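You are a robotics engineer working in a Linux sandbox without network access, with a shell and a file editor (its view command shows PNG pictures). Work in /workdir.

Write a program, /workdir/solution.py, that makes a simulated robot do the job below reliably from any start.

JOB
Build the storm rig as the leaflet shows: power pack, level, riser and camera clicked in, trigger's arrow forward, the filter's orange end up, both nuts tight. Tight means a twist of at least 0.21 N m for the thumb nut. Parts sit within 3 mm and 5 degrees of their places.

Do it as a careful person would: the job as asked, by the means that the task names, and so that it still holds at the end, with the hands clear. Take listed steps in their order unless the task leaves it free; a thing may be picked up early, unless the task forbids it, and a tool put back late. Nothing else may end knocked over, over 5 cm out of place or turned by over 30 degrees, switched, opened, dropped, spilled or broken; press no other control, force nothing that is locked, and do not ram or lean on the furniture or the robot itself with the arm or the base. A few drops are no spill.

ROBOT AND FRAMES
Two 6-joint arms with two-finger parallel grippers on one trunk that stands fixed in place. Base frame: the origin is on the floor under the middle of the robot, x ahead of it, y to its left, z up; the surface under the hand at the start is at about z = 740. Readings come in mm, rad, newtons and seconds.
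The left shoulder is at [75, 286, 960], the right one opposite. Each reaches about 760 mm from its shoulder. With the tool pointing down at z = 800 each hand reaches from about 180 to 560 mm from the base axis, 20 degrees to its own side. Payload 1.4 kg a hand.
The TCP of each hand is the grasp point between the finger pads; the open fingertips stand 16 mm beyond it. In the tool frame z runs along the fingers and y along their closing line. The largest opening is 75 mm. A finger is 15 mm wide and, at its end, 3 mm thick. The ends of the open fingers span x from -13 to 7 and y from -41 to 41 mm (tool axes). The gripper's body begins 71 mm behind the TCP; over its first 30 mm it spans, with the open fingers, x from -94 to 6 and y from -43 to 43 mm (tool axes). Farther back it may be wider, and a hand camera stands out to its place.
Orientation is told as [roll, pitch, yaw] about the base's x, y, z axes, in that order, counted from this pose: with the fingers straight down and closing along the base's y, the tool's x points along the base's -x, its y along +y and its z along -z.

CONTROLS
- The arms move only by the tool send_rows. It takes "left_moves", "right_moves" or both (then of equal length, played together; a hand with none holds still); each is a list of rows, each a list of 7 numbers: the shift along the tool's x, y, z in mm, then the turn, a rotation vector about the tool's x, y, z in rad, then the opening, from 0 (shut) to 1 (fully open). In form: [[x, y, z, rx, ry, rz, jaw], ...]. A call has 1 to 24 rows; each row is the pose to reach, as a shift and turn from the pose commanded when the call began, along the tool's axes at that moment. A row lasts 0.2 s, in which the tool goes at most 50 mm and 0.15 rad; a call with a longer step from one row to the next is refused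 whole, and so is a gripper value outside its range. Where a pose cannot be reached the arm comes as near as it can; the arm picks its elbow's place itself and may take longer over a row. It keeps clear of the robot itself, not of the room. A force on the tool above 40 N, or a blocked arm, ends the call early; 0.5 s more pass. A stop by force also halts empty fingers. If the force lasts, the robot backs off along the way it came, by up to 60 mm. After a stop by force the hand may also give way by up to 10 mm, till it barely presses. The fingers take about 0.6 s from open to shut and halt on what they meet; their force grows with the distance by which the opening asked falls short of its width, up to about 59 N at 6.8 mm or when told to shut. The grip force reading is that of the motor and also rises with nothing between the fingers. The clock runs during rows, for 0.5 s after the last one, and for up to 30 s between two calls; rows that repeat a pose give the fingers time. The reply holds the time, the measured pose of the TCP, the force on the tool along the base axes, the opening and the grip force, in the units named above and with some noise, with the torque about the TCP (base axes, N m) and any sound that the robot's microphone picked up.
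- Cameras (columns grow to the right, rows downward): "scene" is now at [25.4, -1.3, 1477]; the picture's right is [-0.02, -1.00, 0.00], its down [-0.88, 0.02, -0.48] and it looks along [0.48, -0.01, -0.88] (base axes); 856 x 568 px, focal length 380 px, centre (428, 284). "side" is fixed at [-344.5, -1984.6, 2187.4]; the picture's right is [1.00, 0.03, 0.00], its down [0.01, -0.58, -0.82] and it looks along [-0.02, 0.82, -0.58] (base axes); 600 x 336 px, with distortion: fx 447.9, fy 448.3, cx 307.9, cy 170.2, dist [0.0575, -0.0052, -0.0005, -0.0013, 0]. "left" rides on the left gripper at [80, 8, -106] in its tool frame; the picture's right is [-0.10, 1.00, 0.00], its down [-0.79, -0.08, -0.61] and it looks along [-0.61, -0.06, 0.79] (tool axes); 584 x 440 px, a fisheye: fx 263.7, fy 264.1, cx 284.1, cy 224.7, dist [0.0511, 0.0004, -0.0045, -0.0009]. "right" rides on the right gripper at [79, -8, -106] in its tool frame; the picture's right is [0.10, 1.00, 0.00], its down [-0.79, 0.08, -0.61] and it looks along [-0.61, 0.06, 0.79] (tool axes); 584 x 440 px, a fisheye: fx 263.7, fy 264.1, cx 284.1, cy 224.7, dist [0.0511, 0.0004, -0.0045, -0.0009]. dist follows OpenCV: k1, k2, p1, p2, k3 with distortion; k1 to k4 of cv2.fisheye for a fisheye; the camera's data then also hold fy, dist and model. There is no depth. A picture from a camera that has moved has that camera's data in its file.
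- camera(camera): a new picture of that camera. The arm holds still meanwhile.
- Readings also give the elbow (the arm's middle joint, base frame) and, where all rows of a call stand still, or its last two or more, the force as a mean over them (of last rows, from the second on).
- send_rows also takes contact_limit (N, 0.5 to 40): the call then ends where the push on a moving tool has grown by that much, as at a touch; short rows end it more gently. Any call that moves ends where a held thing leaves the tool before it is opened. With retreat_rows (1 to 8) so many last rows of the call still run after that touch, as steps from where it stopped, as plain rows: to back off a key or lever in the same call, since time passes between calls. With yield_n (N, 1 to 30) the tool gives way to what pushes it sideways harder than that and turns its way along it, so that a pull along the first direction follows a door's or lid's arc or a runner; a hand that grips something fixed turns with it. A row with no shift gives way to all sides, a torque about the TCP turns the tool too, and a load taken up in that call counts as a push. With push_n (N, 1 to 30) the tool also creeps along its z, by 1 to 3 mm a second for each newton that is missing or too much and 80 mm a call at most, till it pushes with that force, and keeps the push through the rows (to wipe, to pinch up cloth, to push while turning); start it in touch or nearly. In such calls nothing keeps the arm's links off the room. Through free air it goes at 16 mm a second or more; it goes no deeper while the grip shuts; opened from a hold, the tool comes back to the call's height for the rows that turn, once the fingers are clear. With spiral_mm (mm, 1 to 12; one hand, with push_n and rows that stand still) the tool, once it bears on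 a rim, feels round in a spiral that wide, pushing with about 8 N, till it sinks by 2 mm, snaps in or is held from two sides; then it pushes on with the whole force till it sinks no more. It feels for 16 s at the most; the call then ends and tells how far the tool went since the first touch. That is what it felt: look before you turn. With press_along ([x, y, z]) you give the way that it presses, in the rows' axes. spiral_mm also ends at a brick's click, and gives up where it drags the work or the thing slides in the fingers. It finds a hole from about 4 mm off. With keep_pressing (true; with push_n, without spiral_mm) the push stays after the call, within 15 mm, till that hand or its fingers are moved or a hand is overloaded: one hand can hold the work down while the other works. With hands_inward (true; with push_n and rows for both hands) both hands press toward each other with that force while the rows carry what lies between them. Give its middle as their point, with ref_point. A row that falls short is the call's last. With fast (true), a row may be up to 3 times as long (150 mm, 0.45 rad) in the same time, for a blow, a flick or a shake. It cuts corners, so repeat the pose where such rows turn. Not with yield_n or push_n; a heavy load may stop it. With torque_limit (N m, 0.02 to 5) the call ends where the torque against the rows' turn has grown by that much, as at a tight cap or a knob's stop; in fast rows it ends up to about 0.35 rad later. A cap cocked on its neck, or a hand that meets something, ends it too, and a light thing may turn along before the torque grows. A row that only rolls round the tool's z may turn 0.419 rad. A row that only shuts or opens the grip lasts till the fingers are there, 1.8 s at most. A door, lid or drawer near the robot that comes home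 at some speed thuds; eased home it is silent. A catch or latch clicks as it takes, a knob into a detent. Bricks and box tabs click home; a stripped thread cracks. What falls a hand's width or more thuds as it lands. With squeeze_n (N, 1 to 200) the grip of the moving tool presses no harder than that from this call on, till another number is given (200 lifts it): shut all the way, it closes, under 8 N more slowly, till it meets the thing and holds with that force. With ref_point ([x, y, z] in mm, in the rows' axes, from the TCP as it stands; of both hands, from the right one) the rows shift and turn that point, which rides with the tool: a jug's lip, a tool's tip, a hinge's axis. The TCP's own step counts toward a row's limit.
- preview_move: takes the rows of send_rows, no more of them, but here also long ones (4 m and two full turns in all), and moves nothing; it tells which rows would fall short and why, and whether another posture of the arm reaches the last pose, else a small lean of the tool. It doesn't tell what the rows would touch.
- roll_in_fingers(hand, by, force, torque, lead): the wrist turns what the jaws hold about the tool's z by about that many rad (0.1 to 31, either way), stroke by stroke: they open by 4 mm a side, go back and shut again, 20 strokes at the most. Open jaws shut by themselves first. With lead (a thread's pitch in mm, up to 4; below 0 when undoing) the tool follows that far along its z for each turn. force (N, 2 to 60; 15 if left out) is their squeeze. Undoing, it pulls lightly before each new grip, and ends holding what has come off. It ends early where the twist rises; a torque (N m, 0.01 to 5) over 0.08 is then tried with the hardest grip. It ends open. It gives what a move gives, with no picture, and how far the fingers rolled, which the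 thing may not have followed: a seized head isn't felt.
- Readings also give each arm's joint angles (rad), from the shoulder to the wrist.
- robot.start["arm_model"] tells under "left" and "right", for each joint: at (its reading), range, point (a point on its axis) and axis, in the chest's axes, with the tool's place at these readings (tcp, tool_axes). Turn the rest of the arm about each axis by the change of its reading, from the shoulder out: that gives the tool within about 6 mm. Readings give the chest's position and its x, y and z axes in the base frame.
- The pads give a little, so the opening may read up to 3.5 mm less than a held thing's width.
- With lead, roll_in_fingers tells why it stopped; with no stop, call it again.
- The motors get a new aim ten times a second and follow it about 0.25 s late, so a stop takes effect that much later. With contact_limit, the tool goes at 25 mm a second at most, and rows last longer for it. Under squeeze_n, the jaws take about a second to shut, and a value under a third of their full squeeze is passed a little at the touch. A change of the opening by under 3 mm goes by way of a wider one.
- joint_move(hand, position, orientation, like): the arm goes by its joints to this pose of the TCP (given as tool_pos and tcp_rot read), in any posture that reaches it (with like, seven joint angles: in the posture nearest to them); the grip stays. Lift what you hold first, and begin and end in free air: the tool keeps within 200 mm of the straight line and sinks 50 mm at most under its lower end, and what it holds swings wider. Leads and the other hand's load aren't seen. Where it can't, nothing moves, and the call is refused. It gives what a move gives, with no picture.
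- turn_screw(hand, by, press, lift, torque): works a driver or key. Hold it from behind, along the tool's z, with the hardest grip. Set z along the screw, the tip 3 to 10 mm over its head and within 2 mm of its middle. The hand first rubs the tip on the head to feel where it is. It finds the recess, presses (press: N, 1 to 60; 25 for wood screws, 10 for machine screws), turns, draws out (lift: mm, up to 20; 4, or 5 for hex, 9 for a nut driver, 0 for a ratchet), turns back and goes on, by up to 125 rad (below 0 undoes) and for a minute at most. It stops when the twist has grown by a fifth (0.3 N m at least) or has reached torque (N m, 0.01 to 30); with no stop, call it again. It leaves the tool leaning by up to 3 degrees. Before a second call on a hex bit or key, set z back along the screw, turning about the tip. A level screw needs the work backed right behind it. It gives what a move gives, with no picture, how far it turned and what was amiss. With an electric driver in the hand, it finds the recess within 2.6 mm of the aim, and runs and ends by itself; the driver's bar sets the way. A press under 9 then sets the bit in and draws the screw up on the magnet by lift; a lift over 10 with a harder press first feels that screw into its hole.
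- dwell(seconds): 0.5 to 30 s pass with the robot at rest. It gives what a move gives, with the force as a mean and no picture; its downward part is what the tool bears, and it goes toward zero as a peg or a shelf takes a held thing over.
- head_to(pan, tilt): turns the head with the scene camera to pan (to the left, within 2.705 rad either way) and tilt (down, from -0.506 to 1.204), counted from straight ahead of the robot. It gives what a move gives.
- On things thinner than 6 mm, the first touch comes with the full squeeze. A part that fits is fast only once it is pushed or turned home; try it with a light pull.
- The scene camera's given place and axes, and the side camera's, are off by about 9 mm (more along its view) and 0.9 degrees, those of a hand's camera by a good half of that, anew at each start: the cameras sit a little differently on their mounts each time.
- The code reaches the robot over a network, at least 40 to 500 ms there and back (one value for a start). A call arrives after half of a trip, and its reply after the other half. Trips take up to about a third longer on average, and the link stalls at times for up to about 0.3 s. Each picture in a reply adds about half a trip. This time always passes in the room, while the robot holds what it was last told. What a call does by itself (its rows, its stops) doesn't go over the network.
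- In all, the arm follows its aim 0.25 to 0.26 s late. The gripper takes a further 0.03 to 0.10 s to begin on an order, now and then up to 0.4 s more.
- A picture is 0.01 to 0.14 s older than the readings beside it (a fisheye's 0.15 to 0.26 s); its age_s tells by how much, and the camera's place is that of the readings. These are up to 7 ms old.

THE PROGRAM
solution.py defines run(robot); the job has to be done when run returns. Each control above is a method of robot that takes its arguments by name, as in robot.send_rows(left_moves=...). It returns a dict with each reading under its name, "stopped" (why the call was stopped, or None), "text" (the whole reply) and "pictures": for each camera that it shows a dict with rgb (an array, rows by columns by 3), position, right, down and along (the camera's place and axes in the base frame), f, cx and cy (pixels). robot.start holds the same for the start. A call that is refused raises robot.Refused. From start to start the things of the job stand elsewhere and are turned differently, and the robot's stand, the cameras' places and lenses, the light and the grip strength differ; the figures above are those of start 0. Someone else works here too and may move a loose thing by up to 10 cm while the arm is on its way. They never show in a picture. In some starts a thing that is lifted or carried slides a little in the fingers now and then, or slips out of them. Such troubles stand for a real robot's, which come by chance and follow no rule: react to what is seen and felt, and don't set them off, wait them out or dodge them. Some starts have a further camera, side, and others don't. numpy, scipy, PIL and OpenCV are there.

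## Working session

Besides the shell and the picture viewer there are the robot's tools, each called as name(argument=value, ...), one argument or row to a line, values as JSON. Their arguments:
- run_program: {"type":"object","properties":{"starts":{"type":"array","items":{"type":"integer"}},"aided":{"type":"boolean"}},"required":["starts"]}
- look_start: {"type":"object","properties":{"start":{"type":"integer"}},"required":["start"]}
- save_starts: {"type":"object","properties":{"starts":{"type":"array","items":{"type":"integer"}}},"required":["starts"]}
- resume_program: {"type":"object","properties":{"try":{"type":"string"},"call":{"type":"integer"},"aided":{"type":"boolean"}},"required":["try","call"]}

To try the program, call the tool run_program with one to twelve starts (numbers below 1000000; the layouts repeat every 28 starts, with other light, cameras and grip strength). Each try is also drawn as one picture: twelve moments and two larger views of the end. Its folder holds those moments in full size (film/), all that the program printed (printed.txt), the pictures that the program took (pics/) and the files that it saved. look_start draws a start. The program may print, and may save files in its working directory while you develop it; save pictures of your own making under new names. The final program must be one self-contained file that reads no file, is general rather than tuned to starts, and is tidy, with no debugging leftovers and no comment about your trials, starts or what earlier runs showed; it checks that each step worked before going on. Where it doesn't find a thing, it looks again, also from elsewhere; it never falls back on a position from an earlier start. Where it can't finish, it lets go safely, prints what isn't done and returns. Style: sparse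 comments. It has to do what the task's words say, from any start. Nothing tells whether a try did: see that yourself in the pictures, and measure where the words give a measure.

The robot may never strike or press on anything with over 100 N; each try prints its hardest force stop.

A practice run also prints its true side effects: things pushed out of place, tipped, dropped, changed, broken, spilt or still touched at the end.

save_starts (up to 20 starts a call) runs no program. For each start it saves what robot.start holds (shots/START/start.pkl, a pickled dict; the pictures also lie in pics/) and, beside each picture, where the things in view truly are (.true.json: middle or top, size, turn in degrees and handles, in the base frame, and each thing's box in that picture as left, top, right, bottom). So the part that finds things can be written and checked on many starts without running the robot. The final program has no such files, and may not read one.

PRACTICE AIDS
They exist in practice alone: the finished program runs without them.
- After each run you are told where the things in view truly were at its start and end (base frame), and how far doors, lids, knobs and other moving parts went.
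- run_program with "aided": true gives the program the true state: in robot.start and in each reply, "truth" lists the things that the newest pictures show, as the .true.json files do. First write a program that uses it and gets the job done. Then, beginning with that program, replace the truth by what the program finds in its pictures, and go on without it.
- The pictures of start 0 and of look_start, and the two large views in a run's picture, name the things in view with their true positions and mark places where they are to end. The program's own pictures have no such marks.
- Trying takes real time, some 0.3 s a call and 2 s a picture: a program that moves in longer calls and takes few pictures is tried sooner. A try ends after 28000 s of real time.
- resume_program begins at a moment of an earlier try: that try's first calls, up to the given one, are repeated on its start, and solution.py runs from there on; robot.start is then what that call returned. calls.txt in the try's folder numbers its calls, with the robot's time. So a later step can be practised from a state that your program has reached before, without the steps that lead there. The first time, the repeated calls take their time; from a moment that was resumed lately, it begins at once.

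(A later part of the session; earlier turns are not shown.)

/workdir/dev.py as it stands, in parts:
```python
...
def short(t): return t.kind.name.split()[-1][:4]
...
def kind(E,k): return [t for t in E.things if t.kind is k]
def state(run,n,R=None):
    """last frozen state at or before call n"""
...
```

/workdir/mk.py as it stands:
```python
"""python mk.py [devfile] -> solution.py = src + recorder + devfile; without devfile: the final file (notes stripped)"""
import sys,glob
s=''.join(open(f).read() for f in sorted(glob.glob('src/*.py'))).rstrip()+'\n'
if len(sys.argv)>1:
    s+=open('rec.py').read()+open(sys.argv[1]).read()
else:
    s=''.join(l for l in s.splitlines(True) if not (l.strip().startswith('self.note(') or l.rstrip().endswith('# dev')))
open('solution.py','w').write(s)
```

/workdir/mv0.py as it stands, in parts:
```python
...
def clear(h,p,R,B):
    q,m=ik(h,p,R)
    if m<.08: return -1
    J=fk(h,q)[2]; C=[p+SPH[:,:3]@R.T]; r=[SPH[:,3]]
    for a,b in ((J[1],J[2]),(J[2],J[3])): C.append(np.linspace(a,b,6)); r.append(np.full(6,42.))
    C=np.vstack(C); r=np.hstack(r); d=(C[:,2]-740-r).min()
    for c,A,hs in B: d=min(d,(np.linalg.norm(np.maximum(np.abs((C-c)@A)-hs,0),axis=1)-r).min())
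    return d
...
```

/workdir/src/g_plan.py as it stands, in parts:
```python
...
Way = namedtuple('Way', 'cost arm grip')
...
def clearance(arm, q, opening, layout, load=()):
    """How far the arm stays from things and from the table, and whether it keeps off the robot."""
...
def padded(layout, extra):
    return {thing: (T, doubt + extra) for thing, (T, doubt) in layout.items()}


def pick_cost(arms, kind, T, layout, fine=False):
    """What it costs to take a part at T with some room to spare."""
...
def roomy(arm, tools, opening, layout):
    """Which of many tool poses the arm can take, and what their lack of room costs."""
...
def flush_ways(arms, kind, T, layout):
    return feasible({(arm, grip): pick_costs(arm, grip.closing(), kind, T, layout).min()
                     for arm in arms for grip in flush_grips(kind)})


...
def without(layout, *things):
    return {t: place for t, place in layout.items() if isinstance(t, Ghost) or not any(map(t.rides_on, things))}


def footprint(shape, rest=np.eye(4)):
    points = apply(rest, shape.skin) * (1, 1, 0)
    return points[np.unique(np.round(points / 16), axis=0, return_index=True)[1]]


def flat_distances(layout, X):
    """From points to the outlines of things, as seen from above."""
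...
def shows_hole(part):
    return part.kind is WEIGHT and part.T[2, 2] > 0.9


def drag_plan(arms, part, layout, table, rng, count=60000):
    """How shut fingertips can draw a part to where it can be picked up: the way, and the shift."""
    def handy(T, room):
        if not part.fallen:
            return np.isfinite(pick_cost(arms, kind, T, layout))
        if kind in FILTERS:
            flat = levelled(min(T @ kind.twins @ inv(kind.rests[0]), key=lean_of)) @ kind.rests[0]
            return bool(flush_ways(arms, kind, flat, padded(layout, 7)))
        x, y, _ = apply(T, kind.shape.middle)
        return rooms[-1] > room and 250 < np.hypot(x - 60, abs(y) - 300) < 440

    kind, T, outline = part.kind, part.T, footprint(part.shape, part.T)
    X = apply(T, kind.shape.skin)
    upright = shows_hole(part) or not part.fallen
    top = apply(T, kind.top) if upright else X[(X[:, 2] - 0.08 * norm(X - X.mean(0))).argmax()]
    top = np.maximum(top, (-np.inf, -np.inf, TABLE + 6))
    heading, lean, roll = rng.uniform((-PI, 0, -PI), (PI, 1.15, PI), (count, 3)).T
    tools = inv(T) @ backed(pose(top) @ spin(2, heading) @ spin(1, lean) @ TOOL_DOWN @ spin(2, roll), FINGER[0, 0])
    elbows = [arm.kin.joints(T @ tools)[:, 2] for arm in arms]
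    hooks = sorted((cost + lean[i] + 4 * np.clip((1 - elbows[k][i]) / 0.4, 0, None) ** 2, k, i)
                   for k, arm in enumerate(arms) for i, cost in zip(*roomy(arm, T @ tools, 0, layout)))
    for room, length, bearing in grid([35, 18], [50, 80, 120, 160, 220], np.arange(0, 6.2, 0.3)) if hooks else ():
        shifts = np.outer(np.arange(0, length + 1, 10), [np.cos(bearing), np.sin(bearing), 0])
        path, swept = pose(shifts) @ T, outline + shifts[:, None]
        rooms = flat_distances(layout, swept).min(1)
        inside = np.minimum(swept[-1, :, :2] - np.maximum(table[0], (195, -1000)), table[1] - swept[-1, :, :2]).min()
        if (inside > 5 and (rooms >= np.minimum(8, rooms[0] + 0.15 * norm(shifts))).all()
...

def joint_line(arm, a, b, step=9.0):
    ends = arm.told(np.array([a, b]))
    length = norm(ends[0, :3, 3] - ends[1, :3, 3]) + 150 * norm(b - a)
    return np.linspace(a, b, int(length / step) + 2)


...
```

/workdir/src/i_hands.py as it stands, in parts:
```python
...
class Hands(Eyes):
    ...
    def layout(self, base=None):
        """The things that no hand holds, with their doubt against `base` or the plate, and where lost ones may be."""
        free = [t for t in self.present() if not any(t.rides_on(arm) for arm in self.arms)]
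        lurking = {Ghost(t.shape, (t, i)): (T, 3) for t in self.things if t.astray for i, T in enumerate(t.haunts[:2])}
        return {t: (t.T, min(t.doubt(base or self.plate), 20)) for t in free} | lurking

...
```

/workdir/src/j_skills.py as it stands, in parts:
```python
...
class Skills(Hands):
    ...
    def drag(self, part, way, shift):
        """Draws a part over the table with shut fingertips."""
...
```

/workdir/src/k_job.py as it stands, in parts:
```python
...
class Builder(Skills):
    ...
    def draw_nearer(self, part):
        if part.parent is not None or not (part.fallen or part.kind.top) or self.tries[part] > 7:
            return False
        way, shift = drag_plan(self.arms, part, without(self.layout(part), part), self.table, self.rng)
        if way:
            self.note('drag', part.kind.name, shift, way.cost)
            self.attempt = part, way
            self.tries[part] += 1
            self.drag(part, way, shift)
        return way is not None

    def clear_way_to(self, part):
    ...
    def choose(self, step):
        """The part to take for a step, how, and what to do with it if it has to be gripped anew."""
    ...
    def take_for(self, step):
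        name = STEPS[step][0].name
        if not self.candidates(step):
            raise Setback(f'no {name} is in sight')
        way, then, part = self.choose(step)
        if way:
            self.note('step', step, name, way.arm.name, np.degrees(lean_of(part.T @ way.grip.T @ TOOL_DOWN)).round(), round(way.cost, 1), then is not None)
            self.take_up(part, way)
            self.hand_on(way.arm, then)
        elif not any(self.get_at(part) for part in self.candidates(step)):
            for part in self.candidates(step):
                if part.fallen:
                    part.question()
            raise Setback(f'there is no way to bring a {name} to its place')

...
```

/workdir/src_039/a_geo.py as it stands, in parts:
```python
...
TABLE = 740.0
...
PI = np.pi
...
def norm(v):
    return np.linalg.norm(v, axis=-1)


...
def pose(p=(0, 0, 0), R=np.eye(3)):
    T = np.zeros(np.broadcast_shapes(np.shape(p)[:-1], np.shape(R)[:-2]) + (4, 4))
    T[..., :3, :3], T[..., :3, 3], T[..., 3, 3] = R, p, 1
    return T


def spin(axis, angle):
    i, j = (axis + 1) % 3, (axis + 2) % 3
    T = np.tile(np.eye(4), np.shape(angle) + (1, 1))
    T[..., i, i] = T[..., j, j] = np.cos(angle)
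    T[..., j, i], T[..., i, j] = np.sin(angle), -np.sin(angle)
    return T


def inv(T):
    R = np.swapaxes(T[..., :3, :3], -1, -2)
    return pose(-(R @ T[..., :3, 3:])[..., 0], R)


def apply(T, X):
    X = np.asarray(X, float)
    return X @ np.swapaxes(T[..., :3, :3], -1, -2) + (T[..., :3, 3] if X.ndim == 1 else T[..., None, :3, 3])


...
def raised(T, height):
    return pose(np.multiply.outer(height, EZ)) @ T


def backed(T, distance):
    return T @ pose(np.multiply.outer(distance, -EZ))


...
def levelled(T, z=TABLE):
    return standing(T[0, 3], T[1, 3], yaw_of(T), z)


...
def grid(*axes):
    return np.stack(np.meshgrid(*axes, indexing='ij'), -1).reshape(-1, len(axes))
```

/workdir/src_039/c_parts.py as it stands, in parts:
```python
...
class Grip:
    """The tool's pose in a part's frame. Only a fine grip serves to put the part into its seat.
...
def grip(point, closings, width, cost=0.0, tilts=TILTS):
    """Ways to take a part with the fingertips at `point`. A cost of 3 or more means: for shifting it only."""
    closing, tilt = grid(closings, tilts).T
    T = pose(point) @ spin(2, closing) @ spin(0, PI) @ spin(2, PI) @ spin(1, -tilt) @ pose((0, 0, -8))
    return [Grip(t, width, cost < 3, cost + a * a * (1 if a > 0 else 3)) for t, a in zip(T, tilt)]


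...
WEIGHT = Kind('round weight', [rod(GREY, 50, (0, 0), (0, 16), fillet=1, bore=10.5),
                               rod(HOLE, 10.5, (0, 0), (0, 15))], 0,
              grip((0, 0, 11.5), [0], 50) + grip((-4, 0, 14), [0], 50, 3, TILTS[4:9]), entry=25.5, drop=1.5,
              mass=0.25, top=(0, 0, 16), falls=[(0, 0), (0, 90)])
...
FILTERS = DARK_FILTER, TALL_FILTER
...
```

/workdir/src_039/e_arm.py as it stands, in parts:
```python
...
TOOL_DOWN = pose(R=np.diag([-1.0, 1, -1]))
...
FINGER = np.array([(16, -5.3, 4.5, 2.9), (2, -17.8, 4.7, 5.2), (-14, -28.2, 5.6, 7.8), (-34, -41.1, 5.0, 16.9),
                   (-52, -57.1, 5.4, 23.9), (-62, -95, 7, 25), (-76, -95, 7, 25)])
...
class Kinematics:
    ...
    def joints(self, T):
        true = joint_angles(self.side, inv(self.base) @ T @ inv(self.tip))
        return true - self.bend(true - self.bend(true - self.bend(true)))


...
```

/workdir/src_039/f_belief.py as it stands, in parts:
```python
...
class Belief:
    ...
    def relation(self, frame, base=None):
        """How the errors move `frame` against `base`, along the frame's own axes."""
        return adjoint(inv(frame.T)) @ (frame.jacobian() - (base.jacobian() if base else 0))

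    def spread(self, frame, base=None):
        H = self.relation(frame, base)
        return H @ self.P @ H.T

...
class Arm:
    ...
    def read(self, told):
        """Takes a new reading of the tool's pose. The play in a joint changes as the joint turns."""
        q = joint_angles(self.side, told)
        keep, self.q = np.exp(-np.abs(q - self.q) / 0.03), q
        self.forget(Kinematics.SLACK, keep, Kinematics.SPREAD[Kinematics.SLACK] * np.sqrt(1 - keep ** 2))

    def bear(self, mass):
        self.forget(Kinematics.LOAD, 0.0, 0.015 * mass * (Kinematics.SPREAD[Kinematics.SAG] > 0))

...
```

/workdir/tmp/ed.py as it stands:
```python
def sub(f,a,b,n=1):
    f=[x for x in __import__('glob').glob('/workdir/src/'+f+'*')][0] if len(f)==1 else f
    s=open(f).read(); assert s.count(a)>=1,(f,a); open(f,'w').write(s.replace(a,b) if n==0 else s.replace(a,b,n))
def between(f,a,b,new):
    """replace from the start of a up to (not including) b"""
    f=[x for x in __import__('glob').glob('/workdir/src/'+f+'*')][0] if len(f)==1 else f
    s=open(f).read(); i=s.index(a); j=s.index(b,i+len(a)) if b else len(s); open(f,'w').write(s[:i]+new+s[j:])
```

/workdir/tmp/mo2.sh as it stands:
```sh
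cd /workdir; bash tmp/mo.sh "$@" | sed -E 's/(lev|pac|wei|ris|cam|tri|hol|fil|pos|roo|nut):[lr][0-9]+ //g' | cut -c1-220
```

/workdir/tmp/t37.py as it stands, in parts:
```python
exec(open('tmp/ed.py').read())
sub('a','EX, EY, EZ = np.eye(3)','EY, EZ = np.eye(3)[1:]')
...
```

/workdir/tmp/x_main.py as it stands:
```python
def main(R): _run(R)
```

```bash
cd /workdir && python show.py 040_start1011 1 95 400 | cut -c1-190 | grep -v "trace\|held" | head -120
```

```text
== 040_start1011
97 look plat0.74/1 roof0.89/3 rise0.93/1
97 aimed [-1.5 -1.4 25.7]
99 l 12 {'contact_limit': 6} [386.4 -148.3 804.7] F [-2. 3. -3.] w 49.2 stopped in row 5 (left hand): touch
99 lowered [0.5 -1.1 17.9]
100 look plat0.71/2 roof0.90/2 rise0.95/1
100 seen [0.5 -0.8 18.4]
103 look plat0.75/3 roof0.87/5 rise0.90/1
106 look plat0.74/1 roof0.88/3 rise0.91/1
110 look plat0.74/1 roof0.87/2 rise0.91/1
110 aimed [-0.3 -0.2 27.8]
111 l 12 {'contact_limit': 6} [387.7 -147.7 800. ] F [2. -3. -2.] w 49.2 stopped in row 8 (left hand): touch
111 lowered [-0.2 -0.1 13.2]
112 look plat0.68/2 roof0.91/1 rise0.95/2 nut0.77/0
112 seen [0.1 -0.6 13.4]
115 look plat0.74/28 roof0.90/34 rise0.86/16 weig0.78/5
115 left [0.6 0. -0.2] None True
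119 look plat0.74/4 roof0.86/3 rise0.89/2 weig0.78/11
122 l 7 {'contact_limit': 5} [387.9 -144.9 804.9] F [1. -4. 4.] w 0.0 stopped in row 3 (left hand): touch
126 look plat0.77/2 roof0.87/0 rise0.87/2 weig0.76/4
126 pressed home [0.1 -0.1 -0.3] None True
126 drag round weight [-39.2 -69.7 0. ] 1.1
127 TRUTH before [[403.0, -118.0, 757.0], [728.0, 122.0, 748.0]]
130 look weig0.87/28
134 look weig0.84/22
137 l 7 {'contact_limit': 4} [709.1 111.7 794.4] F [2. -1. -1.] w 0.0 stopped in row 3 (left hand): touch
139 look weig0.63/30
139 skid [5.1 0.3 -0. ]
147 look !weig0.02/4 FOUND weig 90mm 19deg
147 TRUTH after [[403.0, -118.0, 757.0], [730.0, 122.0, 748.0]]
147 drag round weight [-87.1 -82.5 0. ] 6.2
148 TRUTH before [[403.0, -118.0, 757.0], [730.0, 122.0, 748.0]]
150 look ?stan0.34/38 !weig0.08/3
150 TRUTH after [[403.0, -118.0, 757.0], [730.0, 122.0, 748.0]]
150 PRINT Setback: the round weight does not stand as expected.
153 survey plat0.90/1 roof0.99/2 leaf0.89/9 rise0.90/2 nut0.94/4 nut0.80/0 leve0.87/2 trig0.86/3 came0.85/1 pack0.86/2 weig0.96/5 hold0.86/0
153 drag round weight [-87.1 -82.5 0. ] 5.1
154 TRUTH before [[403.0, -118.0, 757.0], [730.0, 122.0, 748.0]]
157 look stan0.46/11 weig0.89/9
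159 look weig0.89/53
163 l 7 {'contact_limit': 4} [719.7 108.6 800.5] F [-6. 3. 2.] w 0.0 stopped in row 2 (left hand): touch
164 l 6 {'push_n': 8} [723.1 110.2 795.3] F [-9. 4. -1.] w 0.0 stopped in row 5 (left hand): the force on the tool passed its limit at 40 N (the readings are from after the stop)
165 look !weig0.38/19 FOUND weig 7mm 2deg
165 skid [-2.5 3.8 0. ]
165 TRUTH after [[403.0, -118.0, 757.0], [730.0, 122.0, 748.0]]
165 PRINT Setback: the left arm cannot reach there.
169 survey plat0.90/1 roof0.99/2 leaf0.89/9 rise0.90/2 nut0.94/4 nut0.80/1 leve0.87/2 trig0.86/3 came0.85/1 pack0.86/2 !weig0.21/4 FOUND weig 16mm 36deg hold0.86/0
169 drag round weight [-71.7 -35.4 0. ] 5.7
170 TRUTH before [[403.0, -118.0, 757.0], [730.0, 122.0, 748.0]]
173 look ?stan0.31/14 weig0.88/39
174 l 5  [713.7 112.9 793.3] F [2. -1. -3.] w 0.0 stopped in row 5 (left hand): the force on the tool passed its limit at 40 N (the readings are from after the stop)
174 TRUTH after [[403.0, -118.0, 757.0], [731.0, 124.0, 748.0]]
174 PRINT Setback: the left hand met something on its way.
178 survey plat0.90/1 roof0.99/4 leaf0.89/12 rise0.90/2 nut0.94/5 nut0.81/1 leve0.88/2 trig0.86/3 came0.85/1 pack0.86/1 hold0.87/0
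182 look 
182 guesses [713.8 138.2 745.3] [(0.92, [714.0, 138.0, 748.0], 2), (0.91, [714.0, 138.0, 748.0], 1), (0.29, [575.0, -149.0, 779.0], 4)]
182 decide round weight [(0.84, 1), (0.8, 2), (0.78, 2), (0.83, 0), (0.17, 4), (0.04, 0)]
182 PRINT Setback: there is no way to bring a round weight to its place.
185 survey plat0.90/1 roof0.99/3 leaf0.89/12 rise0.90/2 nut0.94/5 nut0.81/1 leve0.87/2 trig0.87/3 came0.85/1 pack0.86/1 hold0.88/0
189 look stan0.71/19 post0.74/1
189 guesses [711.3 137.7 747.9] [(0.92, [712.0, 135.0, 744.0], 1), (0.91, [712.0, 135.0, 744.0], 0), (0.37, [547.0, 215.0, 765.0], 89)]
191 look weig0.93/1
191 decide round weight [(0.48, 1), (0.88, 1), (0.89, 1), (0.92, 0), (0.16, 89), (0.17, 90), (0.88, 1), (0.89, 1), (0.94, 0), (-0.16, 85), (0.07, 90)]
191 drag round weight [-36.3 -34.4 0. ] 6.0
192 TRUTH before [[403.0, -118.0, 757.0], [731.0, 124.0, 748.0]]
195 look weig0.93/3
197 look weig0.90/65
197 TRUTH after [[403.0, -118.0, 757.0], [731.0, 124.0, 748.0]]
197 PRINT Setback: the left arm cannot reach there.
200 survey plat0.90/1 roof0.99/3 leaf0.89/12 rise0.90/2 nut0.94/5 nut0.80/0 leve0.87/2 trig0.86/3 came0.85/1 pack0.86/1 weig0.96/71 hold0.86/0
200 drag round weight [-87.1 -82.5 0. ] 3.2
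201 TRUTH before [[403.0, -118.0, 757.0], [731.0, 124.0, 748.0]]
204 look !weig0.07/12 FOUND weig 13mm 5deg
208 look weig0.81/3
212 l 7 {'contact_limit': 4} [712.7 113.9 798.7] F [3. -0. -2.] w 0.0 stopped in row 2 (left hand): touch
214 look weig0.77/22
214 skid [4.5 -1.8 0. ]
223 look stan0.68/2 !weig0.11/3 FOUND weig 121mm 7deg
223 TRUTH after [[403.0, -118.0, 757.0], [731.0, 124.0, 748.0]]
223 drag round weight [-87.1 -82.5 0. ] 3.5
224 TRUTH before [[403.0, -118.0, 757.0], [731.0, 124.0, 748.0]]
226 look ?stan0.48/51 weig0.90/30
230 look ?stan0.41/6 weig0.77/54
233 l 7 {'contact_limit': 4} [717.1 110.4 795.4] F [6. -2. -1.] w 0.0 stopped in row 3 (left hand): touch
235 look !weig0.42/29 FOUND weig 6mm 12deg
235 skid [-0.3 1.4 0. ]
243 look stan0.51/4 !weig0.17/13 FOUND weig 114mm 26deg
243 TRUTH after [[403.0, -118.0, 757.0], [731.0, 124.0, 748.0]]
243 drag round weight [-87.1 -82.5 0. ] 4.8
244 TRUTH before [[403.0, -118.0, 757.0], [731.0, 124.0, 748.0]]
246 look stan0.52/23 weig0.92/2
248 look stan0.69/23 weig0.81/11
250 l 7 {'contact_limit': 4} [715.9 112.8 796.2] F [6. -3. -1.] w 0.0 stopped in row 3 (left hand): touch
252 look weig0.78/66
252 skid [3.4 -3.8 0. ]
261 look stan0.63/14 !weig0.13/4 FOUND weig 117mm 9deg
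261 TRUTH after [[403.0, -118.0, 757.0], [731.0, 124.0, 748.0]]
261 PRINT Setback: there is no way to bring a round weight to its place.
264 survey plat0.89/1 roof0.99/3 leaf0.89/12 rise0.90/2 nut0.94/4 nut0.81/1 leve0.87/2 trig0.86/3 came0.85/1 pack0.86/1 weig0.96/8 hold0.88/0
264 PRINT Setback: there is no way to bring a round weight to its place.
265 survey plat0.90/1 roof0.99/3 leaf0.89/11 rise0.90/2 nut0.94/4 nut0.80/1 leve0.87/2 trig0.86/3 came0.86/1 pack0.86/1 weig0.96/8 hold0.86/0
265 PRINT Setback: there is no way to bring a round weight to its place.
266 survey plat0.90/1 roof0.99/3 leaf0.89/12 rise0.90/2 nut0.94/4 nut0.81/1 leve0.88/2 trig0.87/3 came0.86/1 pack0.86/1 weig0.96/8 hold0.86/0
266 PRINT Setback: there is no way to bring a round weight to its place.
267 survey plat0.89/1 roof0.99/3 leaf0.89/11 rise0.90/2 nut0.94/4 nut0.80/1 leve0.87/2 trig0.87/3 came0.86/1 pack0.86/1 weig0.96/8 hold0.86/0
267 PRINT Setback: there is no way to bring a round weight to its place.
268 survey plat0.89/1 roof0.99/3 leaf0.89/11 rise0.90/2 nut0.94/4 nut0.80/1 leve0.88/2 trig0.85/3 came0.86/1 pack0.86/1 weig0.96/8 hold0.86/0
268 PRINT Setback: there is no way to bring a round weight to its place.
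269 survey plat0.90/1 roof0.99/3 leaf0.89/11 rise0.90/2 nut0.94/4 nut0.81/1 leve0.88/2 trig0.87/3 came0.86/1 pack0.86/1 weig0.96/8 hold0.86/0
269 PRINT Setback: there is no way to bring a round weight to its place.
269 CRASH ('too many setbacks',)
```

```bash
cd /workdir && cat > tmp/e1.py <<'EOF'
exec(open('tmp/ed.py').read())
sub('g','''    tools = inv(T) @ backed(pose(top) @ spin(2, heading) @ spin(1, lean) @ TOOL_DOWN @ spin(2, roll), FINGER[0, 0])
''','''    tools = backed(pose(top) @ spin(2, heading) @ spin(1, lean) @ TOOL_DOWN @ spin(2, roll), FINGER[0, 0])
    # The fingers widen from their tips; nothing but the tips is to bear.
    z, back, _, thick = FINGER[1] - FINGER[0]
    on_tips = back * tools[:, 2, 0] - thick * np.abs(tools[:, 2, 1]) + z * tools[:, 2, 2] > 4
    tools, lean = inv(T) @ tools[on_tips], lean[on_tips]
''')
sub('g','rng.uniform((-PI, 0, -PI), (PI, 1.15, PI), (count, 3))','rng.uniform((-PI, 0, -PI), (PI, 1.25, PI), (count, 3))')
sub('g','count=60000','count=100000')
EOF
python tmp/e1.py; cat > tmp/t1.py <<'EOF'
exec(open('dev.py').read())
from multiprocessing import Pool
def f(a):
    run,n=a
    E=state(run,n); ws=[t for t in kind(E,WEIGHT) if t.parent is None]; w=max(ws,key=lambda t:t.T[0,3])
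    t0=time.time(); way,shift=drag_plan(E.arms,w,without(E.layout(w),w),E.table,E.rng)
    if way:
        T=w.T@way.grip.T; q=way.arm.kin.joints(T); print(run,n,w.T[:2,3].round(),round(way.cost,1),'lean',np.degrees(np.arccos(-T[2,2])).round(),T[2,:2],q,shift[:2].round(),np.round(clearance(way.arm,q[None],0,without(E.layout(w),w))[:2]).ravel(),round(time.time()-t0,1))
    else: print(run,n,None)
A=[('039_start171',216),('039_start171',245),('037_start143',200),('036_start126',200),('037_start166',208),('039_start182',214),('039_start174',165),('039_start182',158)]
A+=[('040_start1011',n) for n in (126,147,153,169,191,200,223,243)]+[('040_start171',n) for n in (140,176,196,248,268)]+[('040_start1067',n) for n in (127,147,172)]+[('040_start1078',n) for n in (76,96,113,131)]+[('040_start1022',n) for n in (95,114)]
with Pool(os.cpu_count()) as P: P.map(f,A,1)
EOF
nproc; time python tmp/t1.py | cut -c1-170
```

```text
2
real	0m53.659s
user	1m39.734s
sys	0m4.774s
```

```bash
cd /workdir && sed -i 's/^with Pool.*/with Pool(2) as P: P.map(f,A,1); P.close(); P.join()/' tmp/t1.py && python -u tmp/t1.py | cut -c1-170
```

```text
039_start171 216 [712. 124.] 3.3 lean 58.0 [-0.63 -0.56] [0.42 1.34 0.76 0.24 2.36 1.5 ] [-72. -35.] [10.  5.] 2.3
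039_start171 245 [711. 122.] 1.7 lean 64.0 [-0.51 -0.74] [0.45 1.32 0.9  0.05 2.47 1.73] [-72. -35.] [14.  4.] 2.7
037_start143 200 [725. 116.] 2.8 lean 40.0 [0.39 0.51] [ 0.42  1.35  0.75  0.29  1.91 -1.72] [-72. -35.] [12. 11.] 2.2
036_start126 200 [721. 165.] 2.0 lean 63.0 [-0.44 -0.78] [0.35 1.32 0.97 0.02 2.45 1.71] [-87. -83.] [ 9. 11.] 3.0
037_start166 208 [697. 166.] 2.3 lean 61.0 [-0.38  0.78] [ 0.4   1.33  0.95 -0.1   2.15 -0.71] [-58. -55.] [ 7. 12.] 2.0
039_start182 214 [721. 183.] 1.3 lean 69.0 [-0.39 -0.85] [ 0.37  1.35  1.   -0.12  2.55  1.76] [-72. -35.] [19.  3.] 1.9
039_start174 165 [680. 430.] 2.2 lean 36.0 [ 0.47 -0.36] [-0.39  1.23  1.    0.4   1.16  1.88] [-18.  78.] [ 8. 11.] 2.2
039_start182 158 [720. 183.] 1.4 lean 68.0 [-0.43 -0.82] [0.37 1.37 0.91 0.01 2.56 1.77] [-72. -35.] [21.  3.] 2.2
040_start1011 126 [709. 131.] 1.5 lean 66.0 [-0.46 -0.79] [ 0.46  1.31  0.96 -0.    2.51  1.81] [-72. -35.] [15.  4.] 2.2
040_start1011 147 None
040_start1011 169 [708. 137.] 5.2 lean 41.0 [0.34 0.56] [ 0.43  1.38  0.68  0.32  1.91 -1.62] [-58. -55.] [ 5. 12.] 2.6
040_start1011 153 None
040_start1011 200 [723. 138.] 3.4 lean 68.0 [-0.36 -0.85] [ 0.43  1.32  1.03 -0.25  2.44  1.76] [-108.  -53.] [3. 8.] 3.3
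040_start1011 223 [708. 142.] 4.4 lean 45.0 [0.29 0.65] [ 0.43  1.37  0.75  0.2   1.96 -1.49] [ -59. -105.] [ 4. 12.] 4.4
040_start1011 191 None
040_start171 140 [711. 126.] 2.7 lean 42.0 [0.41 0.53] [ 0.42  1.29  0.9   0.16  1.9  -1.77] [-72. -35.] [ 5. 11.] 3.3
040_start1011 243 None
040_start171 176 [718. 127.] 2.2 lean 70.0 [-0.33 -0.88] [ 0.45  1.34  1.05 -0.29  2.52  1.81] [-58. -55.] [10.  6.] 2.5
040_start171 196 [636.  98.] 0.7 lean 31.0 [0.44 0.26] [ 0.53  1.21  0.95  0.49  1.94 -1.78] [-36. -34.] [20. 12.] 1.8
040_start171 268 [631.  95.] 1.0 lean 55.0 [-0.06 -0.81] [ 0.56  1.31  0.99 -0.07  1.23 -1.72] [-45. -22.] [20. 14.] 1.7
040_start1067 127 [730. 129.] 2.3 lean 65.0 [-0.46 -0.78] [ 0.44  1.27  1.06 -0.12  2.45  1.73] [-58. -55.] [8. 6.] 2.6
040_start171 248 [713. 127.] 6.9 lean 44.0 [0.35 0.6 ] [ 0.44  1.43  0.64  0.28  1.98 -1.56] [-39. -70.] [ 2. 12.] 7.7
040_start1067 147 [660.  91.] 0.8 lean 35.0 [0.51 0.28] [ 0.56  1.21  0.99  0.39  2.01 -1.8 ] [-45. -22.] [24. 11.] 1.7
040_start1078 76 [724. 182.] 2.9 lean 42.0 [0.4  0.54] [ 0.33  1.35  0.81  0.28  1.9  -1.78] [-58. -55.] [ 7. 11.] 2.1
040_start1078 96 [649. 130.] 0.8 lean 43.0 [-0.66  0.19] [0.38 1.11 1.11 0.2  1.89 0.11] [-45. -22.] [19. 13.] 1.8
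040_start1078 113 [712. 186.] 4.5 lean 37.0 [0.49 0.35] [ 0.35  1.4   0.65  0.53  1.97 -1.9 ] [-58. -55.] [15. 11.] 2.4
040_start1067 172 None
040_start1078 131 [665. 108.] 0.8 lean 45.0 [-0.65  0.27] [ 0.41  1.21  0.95  0.24  1.91 -0.01] [-49.   7.] [23. 12.] 1.7
040_start1022 95 [725. 174.] 2.3 lean 47.0 [0.31 0.66] [ 0.34  1.36  0.83  0.19  1.94 -1.61] [-39. -70.] [10. 12.] 2.4
040_start1022 114 [656. 115.] 0.8 lean 46.0 [-0.69  0.2 ] [0.38 1.11 1.15 0.11 1.84 0.02] [-49.  -8.] [19. 12.] 1.7
```

```bash
cd /workdir && cat src/f_belief.py; cat > tmp/t2.py <<'EOF'
exec(open('dev.py').read())
for run,n in [('040_start1011',n) for n in (126,147,153,191,243)]+[('040_start1067',172),('039_start171',216)]:
    E=state(run,n); ws=[t for t in kind(E,WEIGHT) if t.parent is None]; w=max(ws,key=lambda t:t.T[0,3])
    print(run,n,w.T[:3,3].round(),[(short(t),T[:2,3].round().tolist(),round(d,1)) for t,(T,d) in E.layout(w).items() if not isinstance(t,Ghost) and norm(T[:3,3]-w.T[:3,3])<300])
EOF
python tmp/t2.py
```

```text
# ---------------------------------------------------------------- what the robot believes

class Belief:
    """A Kalman filter over the small errors of every frame: arms, cameras and things."""

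    def __init__(self):
        self.frames, self.P = [], np.zeros((0, 0))

    def add(self, frame, spread):
        first = len(self.P)
        self.frames.append(frame)
        self.P = block_diag(self.P, np.diag(np.square(spread)))
        return np.arange(first, len(self.P))

    def relation(self, frame, base=None):
        """How the errors move `frame` against `base`, along the frame's own axes."""
        return adjoint(inv(frame.T)) @ (frame.jacobian() - (base.jacobian() if base else 0))

    def spread(self, frame, base=None):
        H = self.relation(frame, base)
        return H @ self.P @ H.T

    def correct(self, H, prior, shift, posterior):
        """Takes in that the quantity H, expected within `prior`, lies at `shift`, within `posterior`."""
        gain = self.P @ H.T @ np.linalg.inv(prior)
        self.P -= gain @ (prior - posterior) @ gain.T
        self.P = (self.P + self.P.T) / 2
        change = gain @ shift
        for frame in self.frames:
            frame.nudge(change[frame.slot])

    def loosen(self, slot, spread, keep=1.0):
        """`spread` holds standard deviations, or a matrix with one column for each source of doubt."""
        keep, root = np.broadcast_to(keep, len(slot)), np.diag(spread) if np.ndim(spread) == 1 else spread
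        self.P[slot] *= keep[:, None]
        self.P[:, slot] *= keep
        self.P[np.ix_(slot, slot)] += root @ root.T


class Frame:
    """A pose on a parent frame, or in the room."""

    def __init__(self, belief, local, spread, parent=None):
        self.belief, self.local, self.parent = belief, local, parent
        self.slot = belief.add(self, spread)

    @property
    def T(self):
        return self.parent.T @ self.local if self.parent else self.local

    def jacobian(self):
        J = self.parent.jacobian() if self.parent else np.zeros((6, len(self.belief.P)))
        J[:, self.slot] += adjoint(self.T)
        return J

    def nudge(self, change):
        self.local = self.local @ twist(change)

    def reset(self, parent, local, spread):
        self.parent, self.local = parent, local
        self.belief.loosen(self.slot, spread, keep=0)

    def rides_on(self, other):
        return self is other or isinstance(self.parent, Frame) and self.parent.rides_on(other) or self.parent is other


class Thing(Frame):
    def __init__(self, belief, kind):
        super().__init__(belief, np.eye(4), np.zeros(6))
        self.kind, self.shape = kind, kind.shape
        self.known = self.examined = self.fallen = self.astray = False
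        self.misses, self.front, self.not_at, self.haunts, self.setbacks = 0, 0.0, [], [], Counter()

    def lose(self, fallen=False):
        self.reset(None, self.T, np.zeros(6))
        self.known, self.misses, self.front = False, 0, 0.0
        self.fallen = self.astray = self.fallen or fallen

    def question(self):
        """Has it looked for anew, also where it was thought to lie."""
        self.haunts = [self.T]
        self.lose(fallen=True)

    def shows_poorly(self):
        return self.fallen and self.setbacks.total() > 2

    def doubt(self, base):
        """By how much its outside may lie off against another frame, in mm."""
        v = np.diag(self.belief.spread(self, base))
        return 1.5 * np.sqrt(v[:2].max() + (0 if self.kind.round else v[5] * self.shape.hi[:2].max() ** 2))


class Arm:
    def __init__(self, belief, name):
        self.belief, self.name, self.side = belief, name, 1 if name == 'right' else -1
        self.kin = Kinematics(self.side, Kinematics.MEAN)
        self.slot = belief.add(self, Kinematics.SPREAD)
        self.q, self.opening, self.jaw = np.zeros(6), FULL_OPENING, FULL_OPENING
        self.held = self.grip = self.camera = None
        self.aim, self.failures, self.sure, self.borne = np.eye(4), 0, True, False
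        self.nudge(0)
        self.grasp = Frame(belief, np.eye(4), np.zeros(6), self)

    def nudge(self, change):
        self.kin = Kinematics(self.side, self.kin.values + change)
        self.T, self.rates = self.kin.frames(self.q)[3], None

    def jacobian(self):
        if self.rates is None:
            others = Kinematics(self.side, self.kin.values + 1e-5 * np.eye(len(self.slot)))
            self.rates = untwist(others.frames(self.q)[3] @ inv(self.T)).T / 1e-5
        J = np.zeros((6, len(self.belief.P)))
        J[:, self.slot] = self.rates
        return J

    def forget(self, part, keep, spread):
        change = np.zeros(len(self.slot))
        change[part] = self.kin.values[part] * (keep - 1)
        self.belief.loosen(self.slot[part], spread, keep)
        self.nudge(change)

    def read(self, told):
        """Takes a new reading of the tool's pose. The play in a joint changes as the joint turns."""
        q = joint_angles(self.side, told)
        keep, self.q = np.exp(-np.abs(q - self.q) / 0.03), q
        self.forget(Kinematics.SLACK, keep, Kinematics.SPREAD[Kinematics.SLACK] * np.sqrt(1 - keep ** 2))

    def bear(self, mass):
        self.forget(Kinematics.LOAD, 0.0, 0.015 * mass * (Kinematics.SPREAD[Kinematics.SAG] > 0))

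    def regard_slid(self, distance):
        """Takes it that the held part hangs so much lower than was thought."""
        self.grasp.local = pose(-distance * EZ @ self.T[:3, :3]) @ self.grasp.local

    def holds(self):
        width = self.grip.width
        return max(width - (4.5 if self.grip.fine else 7), 0.35) < self.opening < width + (2.5 if self.grip.fine else 8)

    def told(self, q):
        return link_frames(self.side, q)[3]


040_start1011 126 [709. 131. 740.] [('stan', [535.0, 195.0], np.float64(10.4)), ('weig', [709.0, 131.0], np.float64(0.0)), ('post', [535.0, 229.0], np.float64(9.9)), ('post', [535.0, 160.0], np.float64(9.9))]
040_start1011 147 [714. 133. 740.] [('stan', [535.0, 194.0], 20), ('weig', [714.0, 133.0], np.float64(0.0)), ('post', [535.0, 229.0], 20), ('post', [536.0, 159.0], 20)]
040_start1011 153 [714. 133. 740.] [('stan', [535.0, 194.0], 20), ('weig', [714.0, 133.0], np.float64(0.0)), ('post', [535.0, 229.0], 20), ('post', [536.0, 159.0], 20)]
040_start1011 191 [714. 140. 740.] [('stan', [534.0, 199.0], 20), ('weig', [714.0, 140.0], np.float64(0.0)), ('post', [533.0, 234.0], 20), ('post', [535.0, 164.0], 20)]
040_start1011 243 [708. 143. 740.] [('stan', [533.0, 200.0], 20), ('weig', [708.0, 143.0], np.float64(0.0)), ('post', [532.0, 235.0], 20), ('post', [533.0, 165.0], 20)]
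040_start1067 172 [732. 134. 740.] [('nut', [611.0, 320.0], 20), ('stan', [557.0, 193.0], np.float64(19.8)), ('weig', [732.0, 134.0], np.float64(0.0)), ('post', [557.0, 229.0], np.float64(18.8)), ('post', [557.0, 158.0], np.float64(18.8))]
039_start171 216 [712. 124. 740.] [('nut', [584.0, 332.0], np.float64(8.5)), ('stan', [538.0, 187.0], np.float64(6.7)), ('weig', [712.0, 124.0], np.float64(0.0)), ('post', [538.0, 153.0], np.float64(6.3)), ('post', [538.0, 222.0], np.float64(6.4))]
```

```bash
cd /workdir && cat > tmp/e1.py <<'EOF'
exec(open('tmp/ed.py').read())
between('g','def drag_plan(','def joint_line(','''def hooks_on(arm, part, layout, rng, count=100000):
    """Ways to set shut fingertips on a part. The fingers widen from their tips, and only the tips are to bear."""
    X = apply(part.T, part.shape.skin)
    upright = shows_hole(part) or not part.fallen
    top = apply(part.T, part.kind.top) if upright else X[(X[:, 2] - 0.08 * norm(X - X.mean(0))).argmax()]
    heading, lean, roll = rng.uniform((-PI, 0, -PI), (PI, 1.25, PI), (count, 3)).T
    tools = pose(np.maximum(top, (-np.inf, -np.inf, TABLE + 6))) @ spin(2, heading) @ spin(1, lean) @ TOOL_DOWN
    tools, (z, back, _, thick) = backed(tools @ spin(2, roll), FINGER[0, 0]), FINGER[1] - FINGER[0]
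    tools = tools[back * tools[:, 2, 0] - thick * np.abs(tools[:, 2, 1]) + z * tools[:, 2, 2] > 4]
    index, costs = roomy(arm, tools, 0, layout)
    q = arm.kin.joints(tools[index])
    costs += np.arccos(-tools[index, 2, 2]) + 25 * np.maximum(1 - q[:, 2], 0) ** 2
    costs += 3 * np.maximum(1 - clearance(arm, q, 0, {})[1] / 12, 0) ** 2
    return [Way(cost, arm, Grip(T, 0, False, cost)) for cost, T in zip(costs, inv(part.T) @ tools[index])]


def drag_plan(arms, part, layout, table, rng):
    """How shut fingertips can draw a part to where it can be picked up: the way, and the shift."""
    def handy(T, room):
        if not part.fallen:
            return np.isfinite(pick_cost(arms, kind, T, layout))
        if kind in FILTERS:
            flat = levelled(min(T @ kind.twins @ inv(kind.rests[0]), key=lean_of)) @ kind.rests[0]
            return bool(flush_ways(arms, kind, flat, padded(layout, 7)))
        x, y, _ = apply(T, kind.shape.middle)
        return rooms[-1] > room and 250 < np.hypot(x - 60, abs(y) - 300) < 440

    kind, T, outline = part.kind, part.T, footprint(part.shape, part.T)
    hooks = sorted((way for arm in arms for way in hooks_on(arm, part, layout, rng)), key=lambda way: way.cost)
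    for room, length, bearing in grid([35, 18], [50, 80, 120, 160, 220], np.arange(0, 6.2, 0.3)) if hooks else ():
        shifts = np.outer(np.arange(0, length + 1, 10), [np.cos(bearing), np.sin(bearing), 0])
        path, swept = pose(shifts) @ T, outline + shifts[:, None]
        rooms = flat_distances(layout, swept).min(1)
        inside = np.minimum(swept[-1, :, :2] - np.maximum(table[0], (195, -1000)), table[1] - swept[-1, :, :2]).min()
        if (inside > 5 and (rooms >= np.minimum(8, rooms[0] + 0.15 * norm(shifts))).all()
                and all(handy(end, room) for end in path[[-1, -4] if room > 30 else [-1]])):
            for way in hooks[:30]:
                poses = np.concatenate([path, raised(path[[0, -1]], 30)]) @ way.grip.T
                if len(roomy(way.arm, poses, 0, layout)[0]) == len(poses):
                    return way, shifts[-1]
    return None, None


''')
sub('f','''        v = np.diag(self.belief.spread(self, base))
''','''        H = self.belief.relation(self, base)
        H[:, base.slot[5]] *= not base.kind.round
        v = np.diag(H @ self.belief.P @ H.T)
''')
sub('f','"""By how much its outside may lie off against another frame, in mm."""','"""By how much its outside may lie off against another thing, in mm."""')
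sub('k','''            self.drag(part, way, shift)
''','''            self.drag(part, way, shift)
            part.setbacks.clear()
''')
sub('k','''        way, then, part = self.choose(step)
''','''        way, then, part = self.choose(step)
        if way and shows_hole(part) and part.setbacks.total() > 2 and self.draw_nearer(part):
            return
''')
EOF
python tmp/e1.py; python tmp/t2.py | sed 's/np.float64//g'; python -u tmp/t1.py | cut -c1-170; grep -n "\.doubt(" src/*.py; grep -n "round" src/c_parts.py | head
```

```text
040_start1011 126 [709. 131. 740.] [('stan', [535.0, 195.0], (1.6)), ('weig', [709.0, 131.0], (0.0)), ('post', [535.0, 229.0], (1.9)), ('post', [535.0, 160.0], (1.7))]
040_start1011 147 [714. 133. 740.] [('stan', [535.0, 194.0], (2.9)), ('weig', [714.0, 133.0], (0.0)), ('post', [535.0, 229.0], (3.1)), ('post', [536.0, 159.0], (2.9))]
040_start1011 153 [714. 133. 740.] [('stan', [535.0, 194.0], (2.9)), ('weig', [714.0, 133.0], (0.0)), ('post', [535.0, 229.0], (3.1)), ('post', [536.0, 159.0], (2.9))]
040_start1011 191 [714. 140. 740.] [('stan', [534.0, 199.0], (4.8)), ('weig', [714.0, 140.0], (0.0)), ('post', [533.0, 234.0], (4.9)), ('post', [535.0, 164.0], (4.8))]
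040_start1011 243 [708. 143. 740.] [('stan', [533.0, 200.0], (1.3)), ('weig', [708.0, 143.0], (0.0)), ('post', [532.0, 235.0], (1.4)), ('post', [533.0, 165.0], (1.3))]
040_start1067 172 [732. 134. 740.] [('nut', [611.0, 320.0], (1.9)), ('stan', [557.0, 193.0], (1.5)), ('weig', [732.0, 134.0], (0.0)), ('post', [557.0, 229.0], (1.5)), ('post', [557.0, 158.0], (1.4))]
039_start171 216 [712. 124. 740.] [('nut', [584.0, 332.0], (1.4)), ('stan', [538.0, 187.0], (0.9)), ('weig', [712.0, 124.0], (0.0)), ('post', [538.0, 153.0], (0.9)), ('post', [538.0, 222.0], (1.2))]
039_start171 245 [711. 122.] 1.5 lean 45.0 [0.29 0.64] [ 0.43  1.3   0.89  0.1   1.91 -1.57] [-49.  -8.] [12. 12.] 1.3
039_start171 216 [712. 124.] 1.7 lean 62.0 [-0.42 -0.77] [ 0.43  1.27  1.   -0.01  2.41  1.79] [-72. -35.] [12. 12.] 2.4
037_start143 200 [725. 116.] 1.6 lean 43.0 [0.38 0.57] [ 0.42  1.3   0.9   0.13  1.91 -1.71] [-72. -35.] [11. 11.] 2.4
036_start126 200 [721. 165.] 1.2 lean 63.0 [-0.44 -0.78] [0.35 1.32 0.97 0.02 2.45 1.71] [-58. -55.] [17. 11.] 2.0
037_start166 208 [697. 166.] 1.7 lean 61.0 [-0.38  0.78] [ 0.4   1.33  0.95 -0.1   2.15 -0.71] [-72. -35.] [11. 12.] 1.7
039_start174 165 [680. 430.] 1.1 lean 41.0 [ 0.42 -0.5 ] [-0.4   1.24  1.02  0.31  1.1   1.69] [ 4. 50.] [13. 11.] 0.8
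039_start182 214 [721. 183.] 1.2 lean 64.0 [-0.42 -0.8 ] [ 0.35  1.32  0.98 -0.01  2.46  1.75] [-72. -35.] [19. 11.] 1.9
039_start182 158 [720. 183.] 1.6 lean 64.0 [-0.46 -0.77] [0.35 1.34 0.93 0.06 2.48 1.73] [-72. -35.] [22.  8.] 1.9
040_start1011 126 [709. 131.] 1.6 lean 64.0 [-0.45 -0.78] [ 0.44  1.26  1.05 -0.07  2.44  1.76] [-72. -35.] [13. 10.] 2.1
040_start1011 147 [714. 133.] 2.7 lean 59.0 [-0.48 -0.71] [0.42 1.31 0.89 0.14 2.37 1.75] [-72. -35.] [ 7. 12.] 1.9
040_start1011 153 [714. 133.] 2.3 lean 64.0 [-0.49 -0.75] [0.44 1.33 0.9  0.06 2.47 1.76] [-72. -35.] [16.  6.] 1.9
040_start1011 169 [708. 137.] 1.6 lean 47.0 [0.19 0.71] [ 0.43  1.31  0.87  0.08  1.93 -1.41] [-39. -70.] [14. 13.] 2.4
040_start1011 191 [714. 140.] 2.4 lean 62.0 [-0.49 -0.73] [0.43 1.33 0.86 0.11 2.43 1.76] [-72. -35.] [11. 10.] 2.1
040_start1011 223 [708. 142.] 1.9 lean 64.0 [-0.45 -0.78] [ 0.43  1.29  1.01 -0.04  2.45  1.78] [-72. -35.] [12.  9.] 2.5
040_start1011 200 [723. 138.] 2.7 lean 68.0 [-0.36 -0.85] [ 0.43  1.32  1.03 -0.25  2.44  1.76] [-108.  -53.] [7. 8.] 2.9
040_start1011 243 [708. 143.] 1.9 lean 65.0 [-0.43 -0.8 ] [ 0.44  1.3   0.99 -0.04  2.48  1.82] [-72. -35.] [16.  8.] 2.1
040_start171 140 [711. 126.] 1.5 lean 66.0 [-0.37 -0.84] [ 0.44  1.27  1.1  -0.21  2.46  1.8 ] [-72. -35.] [15. 11.] 2.2
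040_start171 196 [636.  98.] 0.7 lean 35.0 [0.51 0.27] [ 0.55  1.22  0.98  0.42  2.03 -1.77] [-45. -22.] [24. 11.] 1.4
040_start171 176 [718. 127.] 2.2 lean 70.0 [-0.33 -0.88] [ 0.45  1.34  1.05 -0.29  2.52  1.81] [-72. -35.] [18.  6.] 2.1
040_start171 268 [631.  95.] 0.5 lean 30.0 [0.4 0.3] [ 0.53  1.17  1.01  0.43  1.91 -1.73] [41. 28.] [24. 12.] 1.0
040_start171 248 [713. 127.] 1.7 lean 65.0 [-0.41 -0.81] [ 0.45  1.33  0.94 -0.03  2.47  1.82] [-72. -35.] [15. 10.] 2.1
040_start1067 127 [730. 129.] 1.3 lean 46.0 [0.27 0.67] [ 0.44  1.32  0.86  0.12  1.96 -1.48] [-45. -22.] [21. 12.] 1.1
040_start1067 147 [660.  91.] 0.9 lean 46.0 [-0.71 -0.13] [0.46 1.08 1.14 0.12 2.03 0.76] [50.  0.] [17. 12.] 0.9
040_start1067 172 [732. 134.] 2.1 lean 46.0 [0.19 0.69] [ 0.42  1.34  0.81  0.13  1.92 -1.41] [-49.  -8.] [12. 13.] 1.1
040_start1078 96 [649. 130.] 0.7 lean 41.0 [-0.64  0.14] [0.38 1.15 1.02 0.31 1.91 0.24] [-49.  -8.] [25. 13.] 1.6
040_start1078 76 [724. 182.] 1.5 lean 67.0 [-0.34 -0.86] [ 0.36  1.34  1.   -0.08  2.51  1.85] [-72. -35.] [23. 12.] 2.0
040_start1078 113 [712. 186.] 1.7 lean 40.0 [0.32 0.56] [ 0.33  1.31  0.85  0.32  1.88 -1.66] [-45. -22.] [12. 12.] 1.1
040_start1078 131 [665. 108.] 0.8 lean 45.0 [-0.65  0.27] [ 0.41  1.21  0.95  0.24  1.91 -0.01] [-37.  34.] [28. 12.] 1.2
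040_start1022 95 [725. 174.] 1.3 lean 64.0 [-0.41 -0.8 ] [ 0.35  1.33  0.98 -0.    2.45  1.75] [-45. -22.] [16. 12.] 1.1
040_start1022 114 [656. 115.] 0.5 lean 30.0 [0.26 0.44] [ 0.43  1.17  1.03  0.43  1.78 -1.72] [31. 39.] [25. 13.] 0.8
src/i_hands.py:30:        return {t: (t.T, min(t.doubt(base or self.plate), 20)) for t in free} | lurking
47:    turns: how many turns about z leave it the same (0: round); entry: where it begins to enter its seat;
60:        self.round, self.period = not turns, 2 * PI / (turns or 24)
97:PLATE = Kind('ground plate', plate_solids(), 1,
107:WEIGHT = Kind('round weight', [rod(GREY, 50, (0, 0), (0, 16), fillet=1, bore=10.5),
```

```bash
cd /workdir && python tmp/lint.py; python mk.py tmp/x_main.py; cat tmp/mo.sh; time bash tmp/mo2.sh 3 14 17 26
```

```text
undefined traceback in persist
arity passed.add((a, b))
unused: []
long lines: 4 164
cd /workdir; a=(); b=(); i=0; for s in "$@"; do if (( i%2 )); then b+=($s); else a+=($s); fi; i=$((i+1)); done
python tmp/mock.py ${a[@]} > tmp/mo_a.txt 2>&1 & python tmp/mock.py ${b[@]} > tmp/mo_b.txt 2>&1; wait; cat tmp/mo_a.txt tmp/mo_b.txt | uniq | cut -c1-260
3  (440,-218,-84)->(383,0,-75)~roof ~roof ~nut pac:r20[9]> DRAGweig tri:r38[12]> <4.2> nut:r0> <4.2> | 317c 2736r 133p 38s
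17  (463,-132,-98)->(391,0,-90)~nut~nut ~nut ~nut pac:r30> tri:r0> hol:r69[13]> <4.2> <4.2> | 311c 2832r 129p 27s
14  (456,-131,-93)->(383,-20,-93) ~nut pac:r38> DRAGweig tri:r0> hol:r10> <4.2> <4.2> | 298c 2581r 129p 37s
26  (517,-157,-87)->(391,-140,-87)~nut ~nut wei:l50[12]> ~came ris:r60> hol:r51[11]> pos:l50[6] <4.2> nut:r44[9]> <1.4> | 304c 2604r 133p 28s
real	1m5.729s
user	2m8.896s
sys	0m1.022s
```

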